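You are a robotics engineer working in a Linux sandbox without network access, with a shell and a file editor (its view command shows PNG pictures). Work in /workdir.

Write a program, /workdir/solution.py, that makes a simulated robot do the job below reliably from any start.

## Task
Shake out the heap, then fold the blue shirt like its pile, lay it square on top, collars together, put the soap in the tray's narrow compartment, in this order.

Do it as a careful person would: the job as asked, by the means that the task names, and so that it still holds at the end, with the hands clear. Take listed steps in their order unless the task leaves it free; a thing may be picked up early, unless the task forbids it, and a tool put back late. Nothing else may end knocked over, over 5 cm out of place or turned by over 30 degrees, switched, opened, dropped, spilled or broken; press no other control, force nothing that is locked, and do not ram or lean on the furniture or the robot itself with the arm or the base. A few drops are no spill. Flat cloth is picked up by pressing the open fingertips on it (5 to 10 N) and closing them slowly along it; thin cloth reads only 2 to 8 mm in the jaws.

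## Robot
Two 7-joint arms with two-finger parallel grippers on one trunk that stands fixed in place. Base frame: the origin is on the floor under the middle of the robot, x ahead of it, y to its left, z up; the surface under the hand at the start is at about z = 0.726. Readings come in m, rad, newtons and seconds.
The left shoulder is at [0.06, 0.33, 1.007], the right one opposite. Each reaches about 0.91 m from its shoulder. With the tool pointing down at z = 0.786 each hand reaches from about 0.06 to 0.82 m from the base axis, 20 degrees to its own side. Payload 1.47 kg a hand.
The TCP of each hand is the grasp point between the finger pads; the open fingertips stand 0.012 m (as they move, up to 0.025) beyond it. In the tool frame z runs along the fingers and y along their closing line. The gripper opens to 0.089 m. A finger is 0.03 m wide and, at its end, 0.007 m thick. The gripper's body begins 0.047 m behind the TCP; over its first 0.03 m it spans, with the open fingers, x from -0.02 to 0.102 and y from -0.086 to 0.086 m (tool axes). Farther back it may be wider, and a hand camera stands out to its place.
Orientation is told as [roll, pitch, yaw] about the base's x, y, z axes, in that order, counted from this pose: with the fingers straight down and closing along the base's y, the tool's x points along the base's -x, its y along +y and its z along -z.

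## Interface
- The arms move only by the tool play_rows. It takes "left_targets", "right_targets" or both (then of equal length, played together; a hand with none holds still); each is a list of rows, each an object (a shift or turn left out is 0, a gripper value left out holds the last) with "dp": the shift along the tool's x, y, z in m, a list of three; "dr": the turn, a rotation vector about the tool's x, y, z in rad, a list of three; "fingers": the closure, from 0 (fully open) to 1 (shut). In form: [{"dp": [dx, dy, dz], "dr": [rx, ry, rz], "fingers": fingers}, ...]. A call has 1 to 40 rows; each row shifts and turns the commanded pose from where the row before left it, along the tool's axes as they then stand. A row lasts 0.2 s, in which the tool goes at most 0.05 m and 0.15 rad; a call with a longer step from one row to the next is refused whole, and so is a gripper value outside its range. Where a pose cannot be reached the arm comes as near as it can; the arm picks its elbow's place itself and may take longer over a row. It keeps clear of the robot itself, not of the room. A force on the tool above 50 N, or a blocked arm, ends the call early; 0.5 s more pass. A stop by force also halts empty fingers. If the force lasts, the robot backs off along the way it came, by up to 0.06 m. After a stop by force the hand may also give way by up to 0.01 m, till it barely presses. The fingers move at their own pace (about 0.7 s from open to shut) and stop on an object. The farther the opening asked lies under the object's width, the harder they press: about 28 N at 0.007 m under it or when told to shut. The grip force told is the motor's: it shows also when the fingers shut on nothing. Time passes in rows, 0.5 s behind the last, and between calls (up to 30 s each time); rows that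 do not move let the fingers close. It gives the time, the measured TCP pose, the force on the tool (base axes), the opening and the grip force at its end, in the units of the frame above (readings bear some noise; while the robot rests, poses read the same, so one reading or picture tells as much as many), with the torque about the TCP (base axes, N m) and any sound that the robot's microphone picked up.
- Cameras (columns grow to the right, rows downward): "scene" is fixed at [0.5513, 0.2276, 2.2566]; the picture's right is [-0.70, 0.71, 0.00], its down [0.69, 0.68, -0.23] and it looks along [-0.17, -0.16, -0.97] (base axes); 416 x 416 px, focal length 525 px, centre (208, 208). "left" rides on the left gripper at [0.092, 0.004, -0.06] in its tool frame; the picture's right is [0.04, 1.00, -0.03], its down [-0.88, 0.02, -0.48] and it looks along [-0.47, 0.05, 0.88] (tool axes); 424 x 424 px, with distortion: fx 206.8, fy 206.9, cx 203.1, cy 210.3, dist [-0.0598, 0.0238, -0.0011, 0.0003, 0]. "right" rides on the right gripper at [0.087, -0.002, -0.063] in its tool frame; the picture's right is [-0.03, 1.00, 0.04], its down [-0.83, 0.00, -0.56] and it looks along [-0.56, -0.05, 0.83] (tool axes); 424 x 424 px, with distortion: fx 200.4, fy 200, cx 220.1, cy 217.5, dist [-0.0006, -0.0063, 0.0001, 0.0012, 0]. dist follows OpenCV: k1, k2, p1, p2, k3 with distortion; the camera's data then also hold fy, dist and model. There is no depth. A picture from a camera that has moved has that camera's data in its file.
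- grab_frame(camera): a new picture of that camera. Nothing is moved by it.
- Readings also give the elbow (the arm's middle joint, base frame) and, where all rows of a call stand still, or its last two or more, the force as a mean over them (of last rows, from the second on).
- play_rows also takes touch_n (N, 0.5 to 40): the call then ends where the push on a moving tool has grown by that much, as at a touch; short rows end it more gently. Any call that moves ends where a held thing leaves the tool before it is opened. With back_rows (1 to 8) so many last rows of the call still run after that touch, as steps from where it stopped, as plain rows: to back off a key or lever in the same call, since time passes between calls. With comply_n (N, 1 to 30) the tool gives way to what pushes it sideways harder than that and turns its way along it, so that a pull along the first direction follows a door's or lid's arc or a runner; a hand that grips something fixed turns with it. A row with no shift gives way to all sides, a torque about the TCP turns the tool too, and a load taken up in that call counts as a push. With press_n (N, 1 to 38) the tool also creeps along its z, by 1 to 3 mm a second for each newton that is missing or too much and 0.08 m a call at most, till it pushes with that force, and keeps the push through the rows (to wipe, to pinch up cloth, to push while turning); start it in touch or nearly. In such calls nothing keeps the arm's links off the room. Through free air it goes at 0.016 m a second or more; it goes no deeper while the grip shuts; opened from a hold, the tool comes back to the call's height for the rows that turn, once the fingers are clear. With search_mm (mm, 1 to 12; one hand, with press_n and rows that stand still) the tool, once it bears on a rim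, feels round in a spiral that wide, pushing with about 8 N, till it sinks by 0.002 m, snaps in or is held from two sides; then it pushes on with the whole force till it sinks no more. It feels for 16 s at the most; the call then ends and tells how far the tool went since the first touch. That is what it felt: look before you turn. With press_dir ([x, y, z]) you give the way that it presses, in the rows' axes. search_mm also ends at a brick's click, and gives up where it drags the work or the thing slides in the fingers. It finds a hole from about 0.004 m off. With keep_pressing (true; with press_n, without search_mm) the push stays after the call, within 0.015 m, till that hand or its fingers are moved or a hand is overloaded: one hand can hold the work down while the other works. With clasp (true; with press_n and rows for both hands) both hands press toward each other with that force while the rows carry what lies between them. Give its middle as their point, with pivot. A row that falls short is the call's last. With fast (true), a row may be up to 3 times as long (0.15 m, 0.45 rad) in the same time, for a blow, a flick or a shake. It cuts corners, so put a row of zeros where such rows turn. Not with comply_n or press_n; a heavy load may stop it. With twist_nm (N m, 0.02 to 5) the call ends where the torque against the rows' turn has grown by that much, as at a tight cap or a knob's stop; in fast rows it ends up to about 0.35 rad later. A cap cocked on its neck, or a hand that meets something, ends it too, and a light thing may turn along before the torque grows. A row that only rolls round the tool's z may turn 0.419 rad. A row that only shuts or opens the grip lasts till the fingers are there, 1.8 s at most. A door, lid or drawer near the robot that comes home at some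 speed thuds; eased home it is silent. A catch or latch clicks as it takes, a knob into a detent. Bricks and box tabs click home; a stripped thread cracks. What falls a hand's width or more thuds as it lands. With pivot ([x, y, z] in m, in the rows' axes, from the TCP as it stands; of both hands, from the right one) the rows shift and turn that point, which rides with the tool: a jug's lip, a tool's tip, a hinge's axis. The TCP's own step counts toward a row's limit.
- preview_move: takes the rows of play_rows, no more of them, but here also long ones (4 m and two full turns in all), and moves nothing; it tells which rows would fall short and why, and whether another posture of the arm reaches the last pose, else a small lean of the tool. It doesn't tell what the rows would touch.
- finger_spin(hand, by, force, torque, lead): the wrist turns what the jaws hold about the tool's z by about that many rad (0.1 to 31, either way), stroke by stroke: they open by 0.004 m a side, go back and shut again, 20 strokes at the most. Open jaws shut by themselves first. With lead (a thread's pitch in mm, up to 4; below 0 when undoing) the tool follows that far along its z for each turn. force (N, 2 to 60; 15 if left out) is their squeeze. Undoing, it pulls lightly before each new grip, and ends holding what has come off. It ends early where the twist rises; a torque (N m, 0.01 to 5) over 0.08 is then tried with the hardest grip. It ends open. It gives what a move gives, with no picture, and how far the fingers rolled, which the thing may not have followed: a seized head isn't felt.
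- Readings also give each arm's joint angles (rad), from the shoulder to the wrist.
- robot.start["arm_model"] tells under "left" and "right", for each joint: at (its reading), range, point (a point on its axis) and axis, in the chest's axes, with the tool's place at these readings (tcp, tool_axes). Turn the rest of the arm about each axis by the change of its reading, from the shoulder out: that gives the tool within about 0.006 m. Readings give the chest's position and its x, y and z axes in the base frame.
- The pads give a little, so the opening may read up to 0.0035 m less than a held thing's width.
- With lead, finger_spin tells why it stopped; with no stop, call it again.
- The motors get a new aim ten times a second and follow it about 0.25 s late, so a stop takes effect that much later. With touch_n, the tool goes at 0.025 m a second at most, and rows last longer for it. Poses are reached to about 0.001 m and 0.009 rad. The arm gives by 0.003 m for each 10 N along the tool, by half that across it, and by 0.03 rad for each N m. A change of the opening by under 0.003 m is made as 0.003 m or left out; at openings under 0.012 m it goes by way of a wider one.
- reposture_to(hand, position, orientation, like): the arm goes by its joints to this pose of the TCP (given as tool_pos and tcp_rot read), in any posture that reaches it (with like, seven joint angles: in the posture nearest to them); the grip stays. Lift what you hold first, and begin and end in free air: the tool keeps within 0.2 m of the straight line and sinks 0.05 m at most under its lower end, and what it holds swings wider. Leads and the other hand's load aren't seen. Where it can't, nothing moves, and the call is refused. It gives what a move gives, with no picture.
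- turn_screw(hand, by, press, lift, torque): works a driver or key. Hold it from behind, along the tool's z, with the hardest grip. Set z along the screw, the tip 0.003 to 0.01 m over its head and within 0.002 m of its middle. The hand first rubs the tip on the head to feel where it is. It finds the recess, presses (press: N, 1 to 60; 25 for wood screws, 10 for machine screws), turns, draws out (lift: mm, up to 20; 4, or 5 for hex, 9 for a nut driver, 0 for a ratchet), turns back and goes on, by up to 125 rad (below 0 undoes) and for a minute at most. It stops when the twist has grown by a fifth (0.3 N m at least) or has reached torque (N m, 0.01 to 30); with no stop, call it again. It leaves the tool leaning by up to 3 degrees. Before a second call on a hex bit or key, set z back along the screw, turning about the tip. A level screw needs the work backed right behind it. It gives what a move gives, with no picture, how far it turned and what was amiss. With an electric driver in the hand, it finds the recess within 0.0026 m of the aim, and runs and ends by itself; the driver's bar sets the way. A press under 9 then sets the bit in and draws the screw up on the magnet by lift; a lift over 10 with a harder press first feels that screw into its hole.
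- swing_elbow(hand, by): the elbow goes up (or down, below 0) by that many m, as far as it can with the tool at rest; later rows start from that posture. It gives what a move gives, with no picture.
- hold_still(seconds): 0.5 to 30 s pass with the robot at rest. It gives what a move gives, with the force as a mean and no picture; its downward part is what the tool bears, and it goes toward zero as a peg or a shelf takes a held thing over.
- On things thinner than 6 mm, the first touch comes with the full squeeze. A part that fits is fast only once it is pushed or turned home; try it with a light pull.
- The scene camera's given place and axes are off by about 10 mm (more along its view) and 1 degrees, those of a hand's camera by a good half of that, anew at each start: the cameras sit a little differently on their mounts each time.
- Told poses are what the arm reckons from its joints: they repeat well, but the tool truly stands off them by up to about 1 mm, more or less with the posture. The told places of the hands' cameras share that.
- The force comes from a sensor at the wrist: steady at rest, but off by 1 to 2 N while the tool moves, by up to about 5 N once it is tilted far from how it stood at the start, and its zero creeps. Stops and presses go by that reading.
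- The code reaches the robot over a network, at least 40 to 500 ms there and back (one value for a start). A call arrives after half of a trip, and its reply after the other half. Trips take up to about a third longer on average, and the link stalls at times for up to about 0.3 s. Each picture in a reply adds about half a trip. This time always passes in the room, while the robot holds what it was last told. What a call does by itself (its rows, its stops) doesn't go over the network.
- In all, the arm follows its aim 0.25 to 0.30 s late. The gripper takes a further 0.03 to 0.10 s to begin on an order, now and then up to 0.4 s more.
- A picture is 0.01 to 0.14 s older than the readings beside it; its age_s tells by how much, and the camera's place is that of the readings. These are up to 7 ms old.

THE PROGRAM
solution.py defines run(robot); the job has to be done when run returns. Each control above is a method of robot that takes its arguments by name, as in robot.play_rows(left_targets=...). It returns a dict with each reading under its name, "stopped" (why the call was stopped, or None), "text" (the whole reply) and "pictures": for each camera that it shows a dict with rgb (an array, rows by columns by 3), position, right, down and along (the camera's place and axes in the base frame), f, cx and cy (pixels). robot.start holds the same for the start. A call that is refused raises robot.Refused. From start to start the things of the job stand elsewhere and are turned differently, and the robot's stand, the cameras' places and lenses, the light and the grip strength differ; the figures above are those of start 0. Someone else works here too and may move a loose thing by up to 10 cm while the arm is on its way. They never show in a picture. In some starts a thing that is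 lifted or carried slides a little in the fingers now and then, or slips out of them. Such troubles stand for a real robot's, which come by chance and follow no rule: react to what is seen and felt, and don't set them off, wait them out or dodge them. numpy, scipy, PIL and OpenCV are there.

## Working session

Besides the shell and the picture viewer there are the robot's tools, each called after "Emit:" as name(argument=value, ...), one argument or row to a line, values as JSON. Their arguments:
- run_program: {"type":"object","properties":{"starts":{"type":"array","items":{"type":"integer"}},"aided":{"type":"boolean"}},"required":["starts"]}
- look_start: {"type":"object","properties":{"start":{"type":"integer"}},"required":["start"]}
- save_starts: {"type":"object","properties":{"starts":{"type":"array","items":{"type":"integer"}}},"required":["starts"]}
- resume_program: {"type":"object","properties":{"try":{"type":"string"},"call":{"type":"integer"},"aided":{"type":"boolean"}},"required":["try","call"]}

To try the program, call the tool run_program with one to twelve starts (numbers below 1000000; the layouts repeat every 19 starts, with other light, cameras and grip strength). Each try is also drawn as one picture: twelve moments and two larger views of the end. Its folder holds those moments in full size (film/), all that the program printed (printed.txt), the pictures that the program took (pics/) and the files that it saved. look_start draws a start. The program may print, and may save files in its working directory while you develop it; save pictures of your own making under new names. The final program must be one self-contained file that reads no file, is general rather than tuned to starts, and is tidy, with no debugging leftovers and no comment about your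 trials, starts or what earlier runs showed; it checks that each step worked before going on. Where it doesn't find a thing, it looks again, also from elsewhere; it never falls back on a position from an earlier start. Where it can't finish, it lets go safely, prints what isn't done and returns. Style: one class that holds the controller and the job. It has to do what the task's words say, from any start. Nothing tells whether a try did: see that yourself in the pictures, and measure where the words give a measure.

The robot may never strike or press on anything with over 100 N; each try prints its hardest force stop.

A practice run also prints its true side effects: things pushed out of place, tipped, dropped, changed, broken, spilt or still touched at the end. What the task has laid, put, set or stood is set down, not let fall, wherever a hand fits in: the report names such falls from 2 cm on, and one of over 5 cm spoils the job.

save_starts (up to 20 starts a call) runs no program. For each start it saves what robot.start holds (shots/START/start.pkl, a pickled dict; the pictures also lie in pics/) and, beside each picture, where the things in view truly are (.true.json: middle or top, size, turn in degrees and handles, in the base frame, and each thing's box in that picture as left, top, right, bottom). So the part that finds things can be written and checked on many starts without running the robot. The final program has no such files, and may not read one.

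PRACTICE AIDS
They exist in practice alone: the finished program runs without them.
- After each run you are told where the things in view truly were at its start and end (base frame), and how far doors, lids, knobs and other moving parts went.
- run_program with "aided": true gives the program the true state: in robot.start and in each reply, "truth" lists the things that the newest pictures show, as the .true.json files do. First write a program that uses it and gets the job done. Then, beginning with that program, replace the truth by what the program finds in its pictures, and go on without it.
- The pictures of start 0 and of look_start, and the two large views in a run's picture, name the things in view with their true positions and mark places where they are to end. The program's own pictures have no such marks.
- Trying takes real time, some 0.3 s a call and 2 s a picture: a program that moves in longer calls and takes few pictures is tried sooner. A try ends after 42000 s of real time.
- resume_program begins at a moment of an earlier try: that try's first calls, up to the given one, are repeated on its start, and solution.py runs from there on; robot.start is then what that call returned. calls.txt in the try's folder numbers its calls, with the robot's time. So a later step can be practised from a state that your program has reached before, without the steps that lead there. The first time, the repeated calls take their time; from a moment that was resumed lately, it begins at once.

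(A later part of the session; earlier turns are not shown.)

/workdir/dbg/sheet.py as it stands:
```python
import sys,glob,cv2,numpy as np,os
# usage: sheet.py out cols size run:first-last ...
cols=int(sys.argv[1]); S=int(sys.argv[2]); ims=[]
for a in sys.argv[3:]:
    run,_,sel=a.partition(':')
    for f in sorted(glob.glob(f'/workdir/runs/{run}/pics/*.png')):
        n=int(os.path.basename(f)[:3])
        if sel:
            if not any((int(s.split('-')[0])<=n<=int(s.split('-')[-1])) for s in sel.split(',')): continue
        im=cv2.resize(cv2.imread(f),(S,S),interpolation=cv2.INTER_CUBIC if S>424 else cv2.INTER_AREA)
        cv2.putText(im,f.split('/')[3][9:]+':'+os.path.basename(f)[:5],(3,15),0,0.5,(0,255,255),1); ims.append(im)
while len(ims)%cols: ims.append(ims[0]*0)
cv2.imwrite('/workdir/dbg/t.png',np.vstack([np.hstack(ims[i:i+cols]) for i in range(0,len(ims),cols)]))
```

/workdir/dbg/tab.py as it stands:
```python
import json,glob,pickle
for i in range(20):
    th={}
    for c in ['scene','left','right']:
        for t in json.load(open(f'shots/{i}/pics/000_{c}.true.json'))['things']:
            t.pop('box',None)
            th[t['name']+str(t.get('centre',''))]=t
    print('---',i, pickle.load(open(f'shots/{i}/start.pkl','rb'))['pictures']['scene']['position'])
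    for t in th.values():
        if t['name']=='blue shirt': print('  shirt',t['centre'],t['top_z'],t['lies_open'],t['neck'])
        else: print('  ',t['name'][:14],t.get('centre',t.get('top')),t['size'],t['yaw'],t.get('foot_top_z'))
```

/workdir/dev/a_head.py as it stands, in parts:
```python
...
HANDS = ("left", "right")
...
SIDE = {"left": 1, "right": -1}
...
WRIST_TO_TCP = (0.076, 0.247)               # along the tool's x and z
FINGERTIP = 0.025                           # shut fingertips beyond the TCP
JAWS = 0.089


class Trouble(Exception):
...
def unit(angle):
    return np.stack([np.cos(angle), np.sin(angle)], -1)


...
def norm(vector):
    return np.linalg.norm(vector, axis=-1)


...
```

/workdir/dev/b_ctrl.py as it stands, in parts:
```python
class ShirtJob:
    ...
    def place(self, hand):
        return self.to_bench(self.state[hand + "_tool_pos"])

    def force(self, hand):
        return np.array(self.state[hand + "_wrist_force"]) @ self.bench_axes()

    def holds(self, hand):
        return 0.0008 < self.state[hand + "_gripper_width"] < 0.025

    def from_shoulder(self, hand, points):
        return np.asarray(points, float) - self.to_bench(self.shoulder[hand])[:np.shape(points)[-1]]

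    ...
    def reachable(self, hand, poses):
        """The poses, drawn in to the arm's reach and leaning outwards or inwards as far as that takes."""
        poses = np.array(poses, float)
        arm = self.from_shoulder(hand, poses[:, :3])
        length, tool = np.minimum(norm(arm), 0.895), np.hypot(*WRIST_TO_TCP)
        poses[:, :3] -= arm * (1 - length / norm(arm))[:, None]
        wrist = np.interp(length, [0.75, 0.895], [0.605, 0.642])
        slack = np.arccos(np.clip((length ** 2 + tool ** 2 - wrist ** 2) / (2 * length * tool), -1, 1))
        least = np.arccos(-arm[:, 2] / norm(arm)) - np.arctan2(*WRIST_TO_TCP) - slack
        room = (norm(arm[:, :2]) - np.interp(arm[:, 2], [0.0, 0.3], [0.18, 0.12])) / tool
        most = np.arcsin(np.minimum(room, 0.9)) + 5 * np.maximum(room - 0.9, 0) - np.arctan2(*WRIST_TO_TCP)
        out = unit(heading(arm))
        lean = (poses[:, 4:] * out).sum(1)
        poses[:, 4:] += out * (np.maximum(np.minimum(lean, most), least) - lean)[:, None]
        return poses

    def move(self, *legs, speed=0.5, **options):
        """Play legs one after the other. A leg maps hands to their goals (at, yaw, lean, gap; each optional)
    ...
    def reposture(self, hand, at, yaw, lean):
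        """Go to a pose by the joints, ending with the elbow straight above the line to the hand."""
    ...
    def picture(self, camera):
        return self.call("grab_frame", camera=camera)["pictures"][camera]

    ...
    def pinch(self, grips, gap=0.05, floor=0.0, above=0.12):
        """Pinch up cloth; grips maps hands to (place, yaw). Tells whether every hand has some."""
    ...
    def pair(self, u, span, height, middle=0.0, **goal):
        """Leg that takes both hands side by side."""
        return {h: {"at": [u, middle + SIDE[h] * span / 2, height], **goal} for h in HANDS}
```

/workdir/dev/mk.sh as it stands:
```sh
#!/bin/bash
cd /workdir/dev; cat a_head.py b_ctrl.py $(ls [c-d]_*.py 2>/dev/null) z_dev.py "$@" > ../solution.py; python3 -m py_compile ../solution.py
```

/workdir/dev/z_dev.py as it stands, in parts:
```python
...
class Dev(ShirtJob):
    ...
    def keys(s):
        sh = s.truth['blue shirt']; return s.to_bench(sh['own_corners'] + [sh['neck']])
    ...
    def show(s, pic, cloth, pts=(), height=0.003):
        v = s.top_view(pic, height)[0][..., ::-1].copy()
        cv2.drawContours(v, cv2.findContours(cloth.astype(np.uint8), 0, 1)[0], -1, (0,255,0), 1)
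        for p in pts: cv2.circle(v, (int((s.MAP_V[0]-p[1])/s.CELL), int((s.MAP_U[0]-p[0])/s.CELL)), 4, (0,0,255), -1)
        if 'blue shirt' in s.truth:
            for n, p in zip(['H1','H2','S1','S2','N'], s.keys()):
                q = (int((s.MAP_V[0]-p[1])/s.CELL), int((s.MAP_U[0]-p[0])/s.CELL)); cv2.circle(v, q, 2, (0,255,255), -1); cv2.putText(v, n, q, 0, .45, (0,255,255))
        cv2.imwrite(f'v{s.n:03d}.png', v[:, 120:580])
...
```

```bash
cd /workdir; cat runs/006_start12/log.txt | cut -c1-230; cat > dbg/vs.py <<'E'
import sys,glob,cv2,numpy as np,os
# vs.py cols scale run[:a-b] ... : contact sheet of saved v*.png
cols=int(sys.argv[1]); S=float(sys.argv[2]); ims=[]
for a in sys.argv[3:]:
    run,_,sel=a.partition(':')
    for f in sorted(glob.glob(f'/workdir/runs/{run}/v*.png')):
        n=int(os.path.basename(f)[1:4])
        if sel and not any((int(s.split('-')[0])<=n<=int(s.split('-')[-1])) for s in sel.split(',')): continue
        im=cv2.resize(cv2.imread(f),None,fx=S,fy=S,interpolation=cv2.INTER_AREA)
        cv2.putText(im,f.split('/')[3][9:]+':'+os.path.basename(f)[:-4],(3,15),0,0.5,(0,255,255),1); ims.append(im)
H=max(i.shape[0] for i in ims); W=max(i.shape[1] for i in ims)
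ims=[np.pad(i,((0,H-i.shape[0]),(0,W-i.shape[1]),(0,0))) for i in ims]
while len(ims)%cols: ims.append(ims[0]*0)
cv2.imwrite('/workdir/dbg/t.png',np.vstack([np.hstack(ims[i:i+cols]) for i in range(0,len(ims),cols)]))
E
python3 dbg/vs.py 4 0.7 006_start2 006_start12
```

```text
[1] repo 2s t=3.5  r:[ 0.15 -0.35  0.5 ] w=88.7 F=[-0.3  0.4  0. ]
[2] pic right [26, 11, 2] [33, 11, 0] [24, -6, 0] [27, 12, 0] [44, 3, 1] 0.15
[3] repo 3s t=8.2  l:[0.149 0.2   0.501] w=88.7 F=[ 0.  -0.1  0.3]
[4] pic left [26, 11, 2] [33, 11, 0] [24, -6, 0] [27, 12, 0] [44, 3, 1] 0.15
frame [0.34168952938592406, 0.008833136628800198, 0.728] -0.06981317007977318
[5] pic left [16, 11, 1] [23, 12, 0] [15, -6, 0] [17, 12, 0] [35, 4, 0] 0.15
[6] play 10s t=11.1  l:[0.156 0.192 0.035] w=50.5 F=[-0.2 -0.2  5.1]
[7] play 123s t=18.8  l:[0.156 0.192 0.032] w=8.4 F=[ 0.7 -0.2  5.9]
[8] play 53s t=23.8  l:[ 0.241 -0.025  0.794] w=7.1 F=[-0.7  0.2 -0.6] r:[ 0.019 -0.3    0.45 ] w=88.7 F=[-0.4 -0.1  0.1]
[9] play 31s t=27.2  l:[-0.062  0.217  0.28 ] w=7.1 F=[ 0.2 -0.2 -1.3] r:[ 0.059 -0.151  0.42 ] w=88.7 F=[-0.2 -0.4 -0.1]
[10] pic right [-13, 27, -5] [-17, 17, -24] [-6, 24, -29] [-10, 29, 5] [-4, 21, -10] 0.08
[11] play 15s t=29.1  r:[0.089 0.174 0.218] w=49.9 F=[ 5.2 -9.4  5.4] right hand OOR: row 5 (row 5: the arm would meet the other arm; short by 0.086 m and 0.244 rad)
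[12] play 21s t=32.1  r:[0.089 0.175 0.217] w=0.0 F=[ 5.1 -9.3  5.2]
[13] play 14s t=33.7  row 3 (right hand): the arm was blocked (hand on the other arm); the commanded  l:[-0.006  0.198  0.228] w=7.1 F=[-0.8  0.7 -1.2] r:[0.126 0.145 0.182] w=0.0 F=[ 1.5 -1.3 -1.2] left hand OOR: row 2 (row 2: th
[14] play 33s t=37.4  l:[0.084 0.097 0.416] w=7.1 F=[-0.   0.1 -1.1] r:[-0.028 -0.496  0.335] w=0.0 F=[-0.1 -0.6  0. ]
[15] pic left [-1, 13, 8] [-9, 6, -9] [-3, 17, -14] [6, 17, 19] [8, 12, 4] 0.09
[16] play 36s t=40.4  l:[0.138 0.143 0.035] w=52.1 F=[-2.8  0.7  8.9]
[17] play 73s t=44.1  l:[0.138 0.143 0.041] w=9.3 F=[-2.1  0.7  6.8]
[18] play 43s t=46.6  l:[0.209 0.35  0.637] w=7.7 F=[-0.3 -0.1 -0.9] r:[ 0.209 -0.345  0.64 ] w=0.0 F=[-0.6 -0.   0.1]
[19] play 72s t=51.2  l:[0.038 0.241 0.048] w=7.7 F=[0.4 1.9 7.1] r:[ 0.044 -0.239  0.044] w=0.0 F=[-0.1  0.2  0.1]
[20] play 58s t=56.0  l:[0.041 0.163 0.546] w=88.7 F=[-0.1 -0.2  0.1] r:[ 0.038 -0.162  0.549] w=88.7 F=[-0.2 -0.3  0.3]
[21] pic left [28, 38, 7] [32, 45, 1] [30, 34, 1] [13, 31, 7] [17, 28, 1] 0.17
[22] pic right [28, 38, 7] [32, 45, 1] [30, 34, 1] [13, 31, 7] [17, 28, 1] 0.17
hem hands []
keep left
[23] play 7s t=59.0  row 9 (left hand): the force on the tool passed its limit at 70 N (the readings l:[0.371 0.527 0.111] w=49.9 F=[ 0.  -0.2  1.3] r:[0.006 0.317 0.12 ] w=49.9 F=[-0.1 -0.2  4.7]
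[24] play 33s t=62.0  l:[0.373 0.527 0.099] w=3.1 F=[-1.9 -1.3  5.8] r:[0.008 0.318 0.089] w=0.0 F=[-0.1 -0.3  0.2]
[25] play 32s t=65.6  l:[0.207 0.194 0.695] w=6.5 F=[-0.4  0.1 -2.5] r:[ 0.209 -0.197  0.697] w=0.0 F=[-0.1 -0.6  0.2]
[26] play 2s t=67.3  l:[0.207 0.213 0.7  ] w=6.5 F=[-0.2  0.1 -2.5] r:[ 0.209 -0.215  0.7  ] w=0.0 F=[-0.1  0.1  0.3]
[27] play 1s t=68.3  l:[0.208 0.23  0.701] w=6.5 F=[-0.5 -0.2 -2.2] r:[ 0.207 -0.23   0.7  ] w=0.0 F=[-0.2 -0.1 -0.3]
[28] play 1s t=69.4  l:[0.208 0.248 0.7  ] w=6.5 F=[-0.2 -0.  -2.3] r:[ 0.209 -0.248  0.699] w=0.0 F=[-0.2 -0.4 -0.1]
[29] play 1s t=70.4  l:[0.208 0.266 0.7  ] w=6.5 F=[-0.1 -0.2 -2.4] r:[ 0.208 -0.266  0.701] w=0.0 F=[-0.3 -0.3 -0.1]
[30] play 1s t=71.3  l:[0.208 0.283 0.7  ] w=6.5 F=[-0.3 -0.1 -2.5] r:[ 0.209 -0.283  0.699] w=0.0 F=[-0.4 -0.4  0. ]
[31] play 1s t=72.3  l:[0.209 0.3   0.7  ] w=6.5 F=[-0.2 -0.3 -2.4] r:[ 0.208 -0.301  0.701] w=0.0 F=[-0.1 -0.2  0.2]
[32] play 1s t=73.3  l:[0.209 0.319 0.7  ] w=6.5 F=[-0.4 -0.  -2.4] r:[ 0.208 -0.319  0.7  ] w=0.0 F=[-0.2 -0.2 -0.1]
[33] play 1s t=74.5  l:[0.208 0.336 0.7  ] w=6.5 F=[-0.4 -0.1 -2.5] r:[ 0.209 -0.335  0.7  ] w=0.0 F=[-0.2  0.1  0.3]
[34] play 12s t=77.5  row 9 (left hand): the held thing left the tool; the commanded pose is now the  l:[0.299 0.335 0.434] w=0.0 F=[-0.1 -0.5  0.5] r:[ 0.3   -0.337  0.432] w=0.0 F=[ 0.  -0.5  0. ] heard: thud
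[35] play 7s t=80.7  l:[0.037 0.16  0.55 ] w=88.7 F=[-0.4 -0.1  0.4] r:[ 0.037 -0.159  0.55 ] w=88.7 F=[-0.7 -0.1  0.4]
[36] pic left [11, 13, 1] [5, 7, 0] [16, 11, 1] [13, 25, 4] [16, 25, 1] 0.16
[37] pic right [11, 13, 1] [5, 7, 0] [16, 11, 1] [13, 25, 4] [16, 25, 1] 0.16
hem hands []
keep left
Traceback (most recent call last):
  File "solution.py", line 298, in run
    try: experiment(c)
         ~~~~~~~~~~^^^
  File "solution.py", line 352, in experiment
    q, way2 = c.corner(cloth & (norm(c.cells-rel[keep]) < .1), [-1, SIDE[keep]])
              ~~~~~~~~^^^^^^^^^^^^^^^^^^^^^^^^^^^^^^^^^^^^^^^^^^^^^^^^^^^^^^^^^^
  File "solution.py", line 240, in corner
    tip = points[np.argmax(points @ direction)]
                 ~~~~~~~~~^^^^^^^^^^^^^^^^^^^^
ValueError: attempt to get argmax of an empty sequence
```

View /workdir/dbg/t.png

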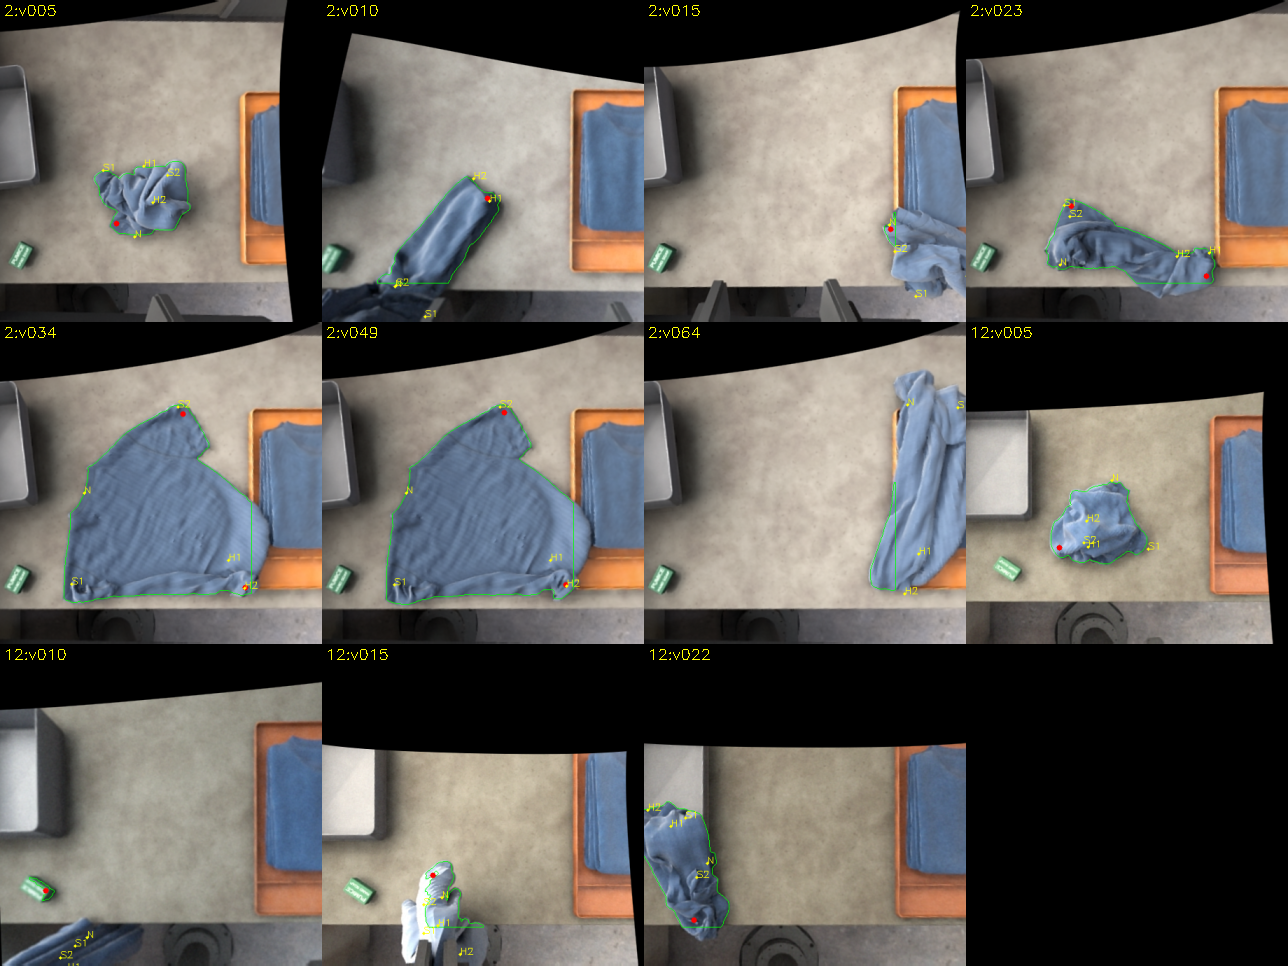

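```bash
cd /workdir; tail -8 runs/004_start15/calls.txt | cut -c1-200; tail -6 runs/004_start15/log.txt | cut -c1-260; python3 dbg/sheet.py 3 424 004_start15:15-99; ls runs/004_start15/pics | tail -8; python3 dbg/tab.py | cut -c1-220
```

```text
24 55.5 s play_rows
25 56.0 s grab_frame
26 60.0 s play_rows
27 60.5 s grab_frame
28 65.0 s play_rows
29 65.4 s grab_frame
30 66.1 s grab_frame
31 66.8 s grab_frame
[26] play real 41 t=60.0  l:[0.299 0.313 0.8  ] w=0.0053 F=[0.1, -4.5, -0.3] r:[ 0.299 -0.348  0.801] w=0.0027 F=[0.2, 4.4, -0.1]
[27] pic scene ([[0.699, 0.129, 0.737], [0.724, -0.217, 0.736], [0.299, -0.325, 0.788], [0.3, 0.325, 0.78]], [0.409, -0.007, 0.73], 0.61)
[28] play real 22 t=65.0  l:[0.501 0.232 1.297] w=0.0616 F=[1.6, 0.3, 0.6] r:[ 0.503 -0.266  1.297] w=0.0623 F=[-0.1, -0.2, -0.2]
[29] pic left ([[0.686, 0.131, 0.733], [0.725, -0.218, 0.735], [0.268, -0.336, 0.749], [0.297, 0.243, 0.739]], [0.417, -0.037, 0.73], 0.64)
[30] pic right ([[0.686, 0.131, 0.733], [0.725, -0.218, 0.735], [0.268, -0.336, 0.749], [0.297, 0.243, 0.739]], [0.417, -0.037, 0.73], 0.64)
[31] pic scene ([[0.686, 0.131, 0.733], [0.725, -0.218, 0.735], [0.268, -0.336, 0.749], [0.297, 0.243, 0.739]], [0.417, -0.037, 0.73], 0.64)
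033_scene.json
033_scene.png
035_left.json
035_left.png
036_right.json
036_right.png
038_scene.json
038_scene.png
--- 0 [0.5513 0.2276 2.2566]
  shirt [0.577, -0.004, 0.77] 0.87 0.12 [0.468, 0.027, 0.73]
   soap [0.46, 0.447, 0.739] [0.073, 0.044, 0.026] -130.0 [0.726, 0.752]
   tray's narrow  [0.403, -0.457, 0.73] [0.307, 0.077] -88.0 None
   orange van tra [0.603, -0.451, 0.735] [0.317, 0.485, 0.018] -88.0 [0.726, 0.744]
   folded blue sh [0.64, -0.453, 0.759] [0.286, 0.372, 0.02] -87.0 [0.75, 0.769]
   folded blue sh [0.655, -0.446, 0.739] [0.286, 0.372, 0.02] -89.0 [0.726, 0.752]
--- 1 [ 0.2401 -0.218   1.9412]
  shirt [0.522, -0.132, 0.781] 0.882 0.12 [0.413, -0.102, 0.742]
   soap [0.41, 0.254, 0.751] [0.07, 0.042, 0.027] -136.0 [0.737, 0.764]
   tray's narrow  [0.395, -0.578, 0.741] [0.299, 0.075] -88.0 None
   folded blue sh [0.625, -0.573, 0.771] [0.286, 0.372, 0.02] -87.0 [0.761, 0.78]
   orange van tra [0.589, -0.57, 0.746] [0.308, 0.472, 0.017] -88.0 [0.737, 0.755]
   folded blue sh [0.641, -0.566, 0.75] [0.286, 0.372, 0.02] -89.0 [0.738, 0.763]
--- 2 [ 0.664  -0.1649  1.8668]
  shirt [0.536, -0.031, 0.771] 0.872 0.12 [0.426, -0.002, 0.732]
   soap [0.358, 0.327, 0.74] [0.072, 0.043, 0.025] -27.0 [0.727, 0.753]
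   tray's narrow  [0.394, -0.504, 0.732] [0.325, 0.082] -88.0 None
   folded blue sh [0.646, -0.5, 0.761] [0.286, 0.372, 0.02] -87.0 [0.751, 0.771]
   orange van tra [0.606, -0.498, 0.737] [0.335, 0.513, 0.019] -88.0 [0.727, 0.746]
   folded blue sh [0.663, -0.494, 0.741] [0.286, 0.372, 0.02] -90.0 [0.728, 0.753]
--- 3 [ 0.2023 -0.2099  1.8876]
  shirt [0.514, 0.001, 0.783] 0.923 0.12 [0.627, -0.021, 0.744]
   soap [0.395, 0.294, 0.752] [0.079, 0.047, 0.025] 25.0 [0.74, 0.765]
   tray's narrow  [0.394, -0.463, 0.744] [0.289, 0.073] -94.0 None
   folded blue sh [0.617, -0.48, 0.773] [0.286, 0.372, 0.02] -92.0 [0.763, 0.783]
   orange van tra [0.583, -0.474, 0.748] [0.298, 0.457, 0.017] -94.0 [0.74, 0.757]
   folded blue sh [0.634, -0.479, 0.753] [0.286, 0.372, 0.02] -95.0 [0.74, 0.765]
--- 4 [ 0.6481 -0.2115  1.91  ]
  shirt [0.555, 0.064, 0.777] 0.859 0.13 [0.679, -0.003, 0.745]
   soap [0.422, 0.392, 0.749] [0.08, 0.048, 0.024] -145.0 [0.737, 0.761]
   tray's narrow  [0.502, -0.479, 0.741] [0.302, 0.076] -85.0 None
--- 5 [ 0.0164 -0.1643  1.9281]
  shirt [0.443, -0.12, 0.773] 0.873 0.12 [0.55, -0.158, 0.733]
   soap [0.338, 0.272, 0.743] [0.074, 0.044, 0.028] 71.0 [0.729, 0.757]
   tray's narrow  [0.255, -0.593, 0.733] [0.313, 0.079] -93.0 None
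   washing basket [0.623, 0.207, 0.771] [0.323, 0.227, 0.084] 11.0 [0.729, 0.813]
   folded blue sh [0.496, -0.611, 0.762] [0.286, 0.372, 0.02] -92.0 [0.753, 0.772]
   folded blue sh [0.513, -0.607, 0.742] [0.286, 0.372, 0.02] -95.0 [0.729, 0.755]
   orange van tra [0.458, -0.605, 0.738] [0.323, 0.494, 0.018] -93.0 [0.729, 0.747]
--- 6 [ 0.5517 -0.0561  1.9015]
  shirt [0.556, 0.061, 0.773] 0.873 0.12 [0.451, 0.105, 0.733]
   soap [0.441, 0.458, 0.742] [0.074, 0.044, 0.027] 74.0 [0.729, 0.756]
   tray's narrow  [0.33, -0.384, 0.733] [0.306, 0.077] -98.0 None
--- 7 [ 0.6763 -0.0065  2.2182]
  shirt [0.572, -0.072, 0.775] 0.876 0.12 [0.465, -0.034, 0.736]
   soap [0.458, 0.304, 0.745] [0.071, 0.043, 0.028] -36.0 [0.731, 0.759]
   tray's narrow  [0.369, -0.515, 0.735] [0.314, 0.079] -96.0 None
--- 8 [ 0.4484 -0.2234  2.2838]
  shirt [0.528, -0.054, 0.782] 0.883 0.12 [0.419, -0.02, 0.743]
   soap [0.417, 0.375, 0.751] [0.074, 0.045, 0.026] 38.0 [0.738, 0.764]
   tray's narrow  [0.343, -0.49, 0.742] [0.308, 0.077] -94.0 None
--- 9 [ 0.601  -0.1693  1.861 ]
  shirt [0.495, -0.041, 0.777] 0.878 0.12 [0.601, -0.08, 0.738]
   soap [0.439, 0.245, 0.748] [0.07, 0.042, 0.028] 100.0 [0.734, 0.761]
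   tray's narrow  [0.334, -0.543, 0.738] [0.31, 0.078] -95.0 None
   folded blue sh [0.572, -0.569, 0.767] [0.286, 0.372, 0.02] -94.0 [0.757, 0.777]
   orange van tra [0.535, -0.562, 0.743] [0.32, 0.49, 0.018] -95.0 [0.734, 0.752]
   folded blue sh [0.589, -0.567, 0.747] [0.286, 0.372, 0.02] -97.0 [0.734, 0.759]
--- 10 [ 0.7577 -0.1109  2.1937]
  shirt [0.528, -0.152, 0.781] 0.904 0.12 [0.613, -0.263, 0.744]
   soap [0.453, 0.197, 0.75] [0.071, 0.043, 0.027] -128.0 [0.737, 0.764]
   tray's narrow  [0.325, -0.591, 0.741] [0.306, 0.077] -98.0 None
   folded blue sh [0.559, -0.628, 0.77] [0.286, 0.372, 0.02] -97.0 [0.76, 0.78]
   orange van tra [0.523, -0.619, 0.746] [0.316, 0.484, 0.018] -98.0 [0.737, 0.754]
--- 11 [0.5182 0.0922 1.9122]
  shirt [0.473, -0.025, 0.783] 0.884 0.12 [0.366, 0.012, 0.743]
   soap [0.353, 0.402, 0.752] [0.077, 0.046, 0.025] 99.0 [0.739, 0.764]
   tray's narrow  [0.282, -0.492, 0.743] [0.309, 0.078] -88.0 None
--- 12 [0.8721 0.0082 2.1279]
  shirt [0.559, 0.079, 0.761] 0.839 0.15 [0.691, 0.027, 0.732]
   soap [0.461, 0.34, 0.742] [0.072, 0.043, 0.027] 52.0 [0.728, 0.756]
   tray's narrow  [0.382, -0.425, 0.732] [0.33, 0.083] -94.0 None
   washing basket [0.759, 0.367, 0.77] [0.31, 0.232, 0.083] -4.0 [0.728, 0.811]
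   folded blue sh [0.636, -0.446, 0.762] [0.286, 0.372, 0.02] -93.0 [0.752, 0.772]
   orange van tra [0.596, -0.44, 0.738] [0.34, 0.521, 0.019] -94.0 [0.728, 0.747]
   folded blue sh [0.654, -0.442, 0.741] [0.286, 0.372, 0.02] -95.0 [0.729, 0.754]
--- 13 [ 0.2952 -0.2764  1.9392]
  shirt [0.547, 0.013, 0.775] 0.875 0.12 [0.659, -0.005, 0.735]
   soap [0.373, 0.371, 0.745] [0.073, 0.044, 0.028] -24.0 [0.731, 0.759]
   tray's narrow  [0.466, -0.513, 0.735] [0.305, 0.077] -81.0 None
   washing basket [0.68, 0.39, 0.776] [0.284, 0.217, 0.09] 14.0 [0.731, 0.821]
--- 14 [ 0.4877 -0.4554  1.9096]
  shirt [0.502, -0.161, 0.765] 0.866 0.12 [0.393, -0.127, 0.726]
   soap [0.339, 0.229, 0.734] [0.071, 0.042, 0.025] -178.0 [0.721, 0.746]
   tray's narrow  [0.33, -0.64, 0.725] [0.288, 0.073] -88.0 None
   washing basket [0.579, 0.245, 0.761] [0.289, 0.248, 0.079] 16.0 [0.721, 0.8]
   folded blue sh [0.552, -0.637, 0.755] [0.286, 0.372, 0.02] -87.0 [0.745, 0.764]
   orange van tra [0.518, -0.634, 0.73] [0.298, 0.456, 0.017] -88.0 [0.721, 0.738]
   folded blue sh [0.567, -0.628, 0.734] [0.286, 0.372, 0.02] -89.0 [0.722, 0.747]
--- 15 [ 0.7585 -0.2505  2.1737]
  shirt [0.498, -0.016, 0.764] 0.859 0.13 [0.613, -0.063, 0.728]
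   soap [0.388, 0.294, 0.738] [0.078, 0.047, 0.028] -168.0 [0.724, 0.752]
   tray's narrow  [0.341, -0.521, 0.728] [0.323, 0.081] -94.0 None
--- 16 [ 0.4507 -0.5712  1.861 ]
  shirt [0.472, -0.103, 0.774] 0.875 0.12 [0.581, -0.136, 0.735]
   soap [0.359, 0.197, 0.743] [0.08, 0.048, 0.025] 148.0 [0.73, 0.756]
   tray's narrow  [0.341, -0.603, 0.735] [0.311, 0.078] -89.0 None
   washing basket [0.648, 0.281, 0.771] [0.302, 0.222, 0.081] 3.0 [0.73, 0.811]
   folded blue sh [0.582, -0.605, 0.764] [0.286, 0.372, 0.02] -88.0 [0.754, 0.774]
   orange van tra [0.544, -0.601, 0.74] [0.322, 0.492, 0.018] -89.0 [0.73, 0.749]
   folded blue sh [0.597, -0.598, 0.744] [0.286, 0.372, 0.02] -91.0 [0.731, 0.756]
--- 17 [ 0.1281 -0.0337  1.91  ]
  shirt [0.595, -0.005, 0.765] 0.865 0.12 [0.484, 0.023, 0.725]
   soap [0.401, 0.412, 0.735] [0.072, 0.043, 0.028] -56.0 [0.721, 0.749]
   tray's narrow  [0.438, -0.48, 0.725] [0.314, 0.079] -85.0 None
   washing basket [0.706, 0.37, 0.76] [0.315, 0.23, 0.078] -6.0 [0.721, 0.799]
--- 18 [ 0.1329 -0.3968  1.9444]
  shirt [0.457, -0.157, 0.773] 0.873 0.12 [0.349, -0.123, 0.733]
   soap [0.298, 0.275, 0.742] [0.07, 0.042, 0.027] -123.0 [0.729, 0.756]
   tray's narrow  [0.266, -0.607, 0.733] [0.313, 0.079] -90.0 None
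   folded blue sh [0.507, -0.61, 0.762] [0.286, 0.372, 0.02] -88.0 [0.753, 0.772]
   folded blue sh [0.523, -0.603, 0.742] [0.286, 0.372, 0.02] -91.0 [0.729, 0.755]
   orange van tra [0.469, -0.606, 0.738] [0.323, 0.494, 0.018] -90.0 [0.729, 0.747]
   washing basket [0.597, 0.243, 0.77] [0.291, 0.231, 0.083] -3.0 [0.729, 0.812]
--- 19 [ 0.6766 -0.2572  1.8815]
  shirt [0.577, -0.004, 0.77] 0.87 0.12 [0.468, 0.027, 0.73]
   soap [0.46, 0.447, 0.739] [0.073, 0.044, 0.026] -130.0 [0.726, 0.752]
   tray's narrow  [0.403, -0.457, 0.73] [0.307, 0.077] -88.0 None
```

View /workdir/dbg/t.png

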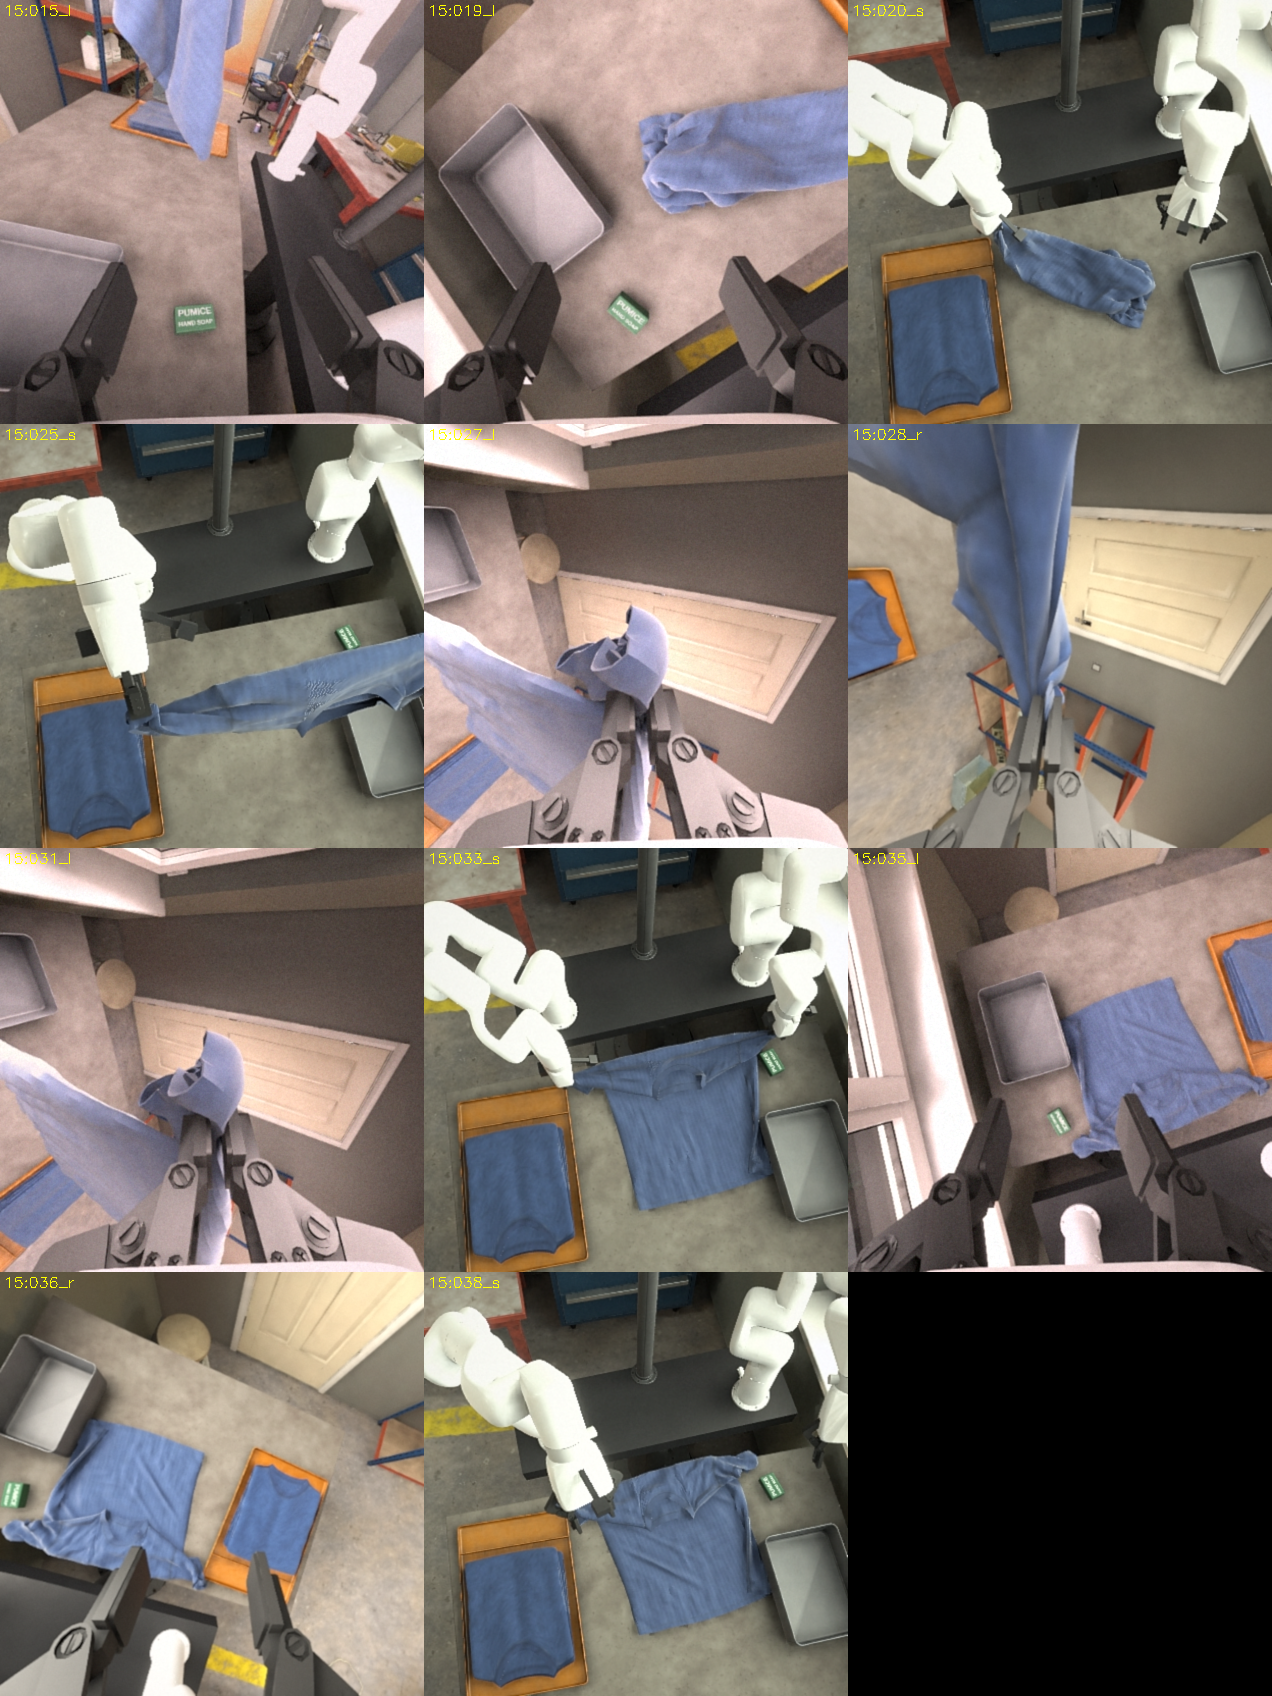

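```bash
cd /workdir/dev; python3 - <<'E'
s=open('b_ctrl.py').read()
s=s.replace("""        length, tool = np.minimum(norm(arm), 0.895), np.hypot(*WRIST_TO_TCP)
        poses[:, :3] -= arm * (1 - length / norm(arm))[:, None]
""","""        excess = np.maximum(1 - np.sqrt(REACH ** 2 - arm[:, 2] ** 2) / norm(arm[:, :2]), 0)
        poses[:, :2] -= arm[:, :2] * excess[:, None]
        arm = self.from_shoulder(hand, poses[:, :3])
        length, tool = norm(arm), np.hypot(*WRIST_TO_TCP)
""")
open('b_ctrl.py','w').write(s)
s=open('a_head.py').read()
s=s.replace("JAWS = 0.089\n","JAWS = 0.089\nREACH = 0.885\n")
open('a_head.py','w').write(s)
E
cat > f15.py <<'E'
def frame15(c):
    c.turn = np.radians(-4); c.lane = 0.26
    c.origin = np.r_[np.array([.551, -.536]) - unit(c.turn) * 0.29 + unit(c.turn + np.pi/2) * (.1665 + c.lane), .724]
def raw(c, cam, tag='', h=0.003):
    pic = c.picture(cam); c.show(pic, np.zeros(c.cells.shape[:2], bool), height=h); return pic
def shake(f, n=1): return [{**f(d), 'speed': .74} for d in (-.14, 0)*n]
E
cat > e6.py <<'E'
def experiment(c):
    frame15(c)
    c.reposture('right', [.15,-.2,.5], 0, [.4,0]); c.reposture('left', [.15,.2,.5], 0, [.4,0])
    raw(c, 'left'); K = c.keys()
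    g = {'left': (K[0,:2]+[-.018,0], -np.pi/2), 'right': (K[1,:2]+[-.018,.018], -np.pi/2)}
    at = lambda z: {h: dict(at=[*p, z], yaw=y, gap=.035) for h, (p, y) in g.items()}
    c.move(at(.16), {**at(.05), 'speed': .35}, {**at(.031), 'speed': .1})
    c.move({**{h: dict(gap=.035) for h in HANDS}, 'rows': 3}, {h: dict(gap=0) for h in HANDS}, press_n=6)
    if not all(c.holds(h) for h in HANDS):
        c.move({h: dict(at=c.place(h)+[0,0,.1]) for h in HANDS}); c.pinch(g)
    P = lambda u, s, z, l: {h: dict(at=[u, SIDE[h]*s/2, z], lean=[l, 0]) for h in HANDS}
    c.move({h: dict(at=c.place(h)+[-.03,0,.2]) for h in HANDS}, P(.28, .40, .72, 1.0))
    span = .40; t0 = (c.force('right')-c.force('left'))[1]/2
    for i in range(5):
        span += .02; c.move(P(.28, span, .72, 1.0))
        if (c.force('right')-c.force('left'))[1]/2-t0 > 1.0: break
    c.picture('scene')
    c.move(*shake(lambda d: P(.28, span, .80+d, 1.0)), P(.28, span, .70, 1.0), {**P(.54, span, .64, 1.1), 'speed': .74}, {**P(.46, span, .46, .7), 'speed': .7},
           P(.2, span, .2, 0), P(.0, span, .04, 0), speed=.45)
    c.move({h: dict(gap=.04) for h in HANDS}, {h: dict(at=c.place(h)+[0, 0, .1]) for h in HANDS}, c.pair(.15, .32, .55, yaw=0, lean=[.35, 0], gap=JAWS))
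    raw(c, 'left'); raw(c, 'right'); raw(c, 'scene')
    c.move({'right': dict(at=[.4, 0, .25], lean=[.5, 0]), 'left': dict(at=[.1, .3, .5], lean=[.3, 0])}); raw(c, 'right')
E
./mk.sh f15.py e6.py
```

```text
(no output)
```

Emit:
resume_program(
  try="004_start15",
  call=31,
  aided=true,
)

```text
start 15: the program ran to its end; ended at 99 s after 15 calls; force stops 0; side effects: none; picture: runs/007_start15/film.png
truly, at the start (base frame, m): blue shirt middle [0.498, -0.016, 0.764], its own corners (two of the hem, then the upper outer ends) [[0.41, -0.032, 0.726], [0.532, -0.028, 0.725], [0.48, -0.176, 0.73], [0.438, 0.034, 0.725]], the middle of its top edge [0.613, -0.063, 0.728], 13% lying open; soap middle [0.388, 0.294, 0.738], turned -168.0 degrees; tray's narrow compartment top [0.341, -0.521, 0.728], turned -94.0 degrees
truly, at the end (base frame, m): blue shirt middle [0.604, -0.097, 0.73], its own corners (two of the hem, then the upper outer ends) [[0.269, 0.139, 0.736], [0.28, -0.305, 0.739], [0.786, -0.366, 0.766], [0.816, 0.119, 0.741]], the middle of its top edge [0.742, -0.101, 0.726], 78% lying open; soap middle [0.388, 0.294, 0.738], turned -168.0 degrees; tray's narrow compartment top [0.341, -0.521, 0.728], turned -94.0 degrees
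```

```bash
cd /workdir; cat runs/007_start15/log.txt | cut -c1-230; tail -3 runs/007_start15/calls.txt; python3 dbg/vs.py 2 1.4 007_start15
```

```text
[1] repo 3s t=72.0  r:[ 0.15 -0.2   0.5 ] w=62.3 F=[-0.2  0.2  0.2]
[2] repo 1s t=73.9  l:[0.15 0.2  0.5 ] w=61.6 F=[0.8 0.3 0.6]
[3] pic left [38, 25, 1] [44, -10, 1] [-1, -25, 3] [-2, 33, 2] [12, 6, 1] 0.64
[4] play 5s t=77.2  l:[0.362 0.25  0.032] w=35.0 F=[ 0.2 -0.1  0.2] r:[ 0.424 -0.078  0.031] w=35.3 F=[0.2 0.2 0.2]
[5] play 32s t=80.2  l:[0.363 0.249 0.029] w=3.0 F=[-0.9  0.   5.3] r:[ 0.425 -0.078  0.027] w=3.4 F=[-0.5  0.4  6.3]
[6] play 32s t=83.4  l:[0.282 0.2   0.717] w=3.0 F=[ 2.6 -0.4  1. ] r:[ 0.279 -0.2    0.715] w=3.4 F=[-0.3  1.1 -1.1]
[7] play 10s t=84.6  l:[0.28  0.209 0.719] w=3.0 F=[ 2.5 -1.4  0.8] r:[ 0.28 -0.21  0.72] w=3.4 F=[-0.3  2.3 -0.8]
[8] pic scene [30, 21, 71] [30, -23, 71] [31, -22, 15] [30, 24, 17] [30, 2, 6] 0.08
[9] play 49s t=90.1  l:[-0.001  0.213  0.042] w=2.7 F=[ 0.1 -1.   1.4] r:[-0.002 -0.211  0.041] w=3.0 F=[0.6 2.  0.3]
[10] play 24s t=93.3  l:[0.153 0.16  0.549] w=88.9 F=[1.  0.6 0.4] r:[ 0.151 -0.159  0.55 ] w=88.9 F=[-0.2  0.1 -0.1]
[11] pic left [-4, 23, 1] [0, -21, 2] [51, -24, 4] [51, 25, 2] [45, 2, 0] 0.78
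[12] pic right [-4, 23, 1] [0, -21, 2] [51, -24, 4] [51, 25, 2] [45, 2, 0] 0.78
[13] pic scene [-4, 23, 1] [0, -21, 2] [51, -24, 4] [51, 25, 2] [45, 2, 0] 0.78
[14] play 2s t=98.1  l:[0.1   0.298 0.501] w=88.9 F=[0.9 0.5 0.1] r:[ 0.401 -0.003  0.251] w=88.9 F=[-0.1  0.6 -0.1]
[15] pic right [-4, 23, 1] [0, -21, 2] [51, -24, 4] [51, 25, 2] [45, 2, 0] 0.78
44 95.0 s grab_frame
45 98.1 s play_rows
46 98.5 s grab_frame
```

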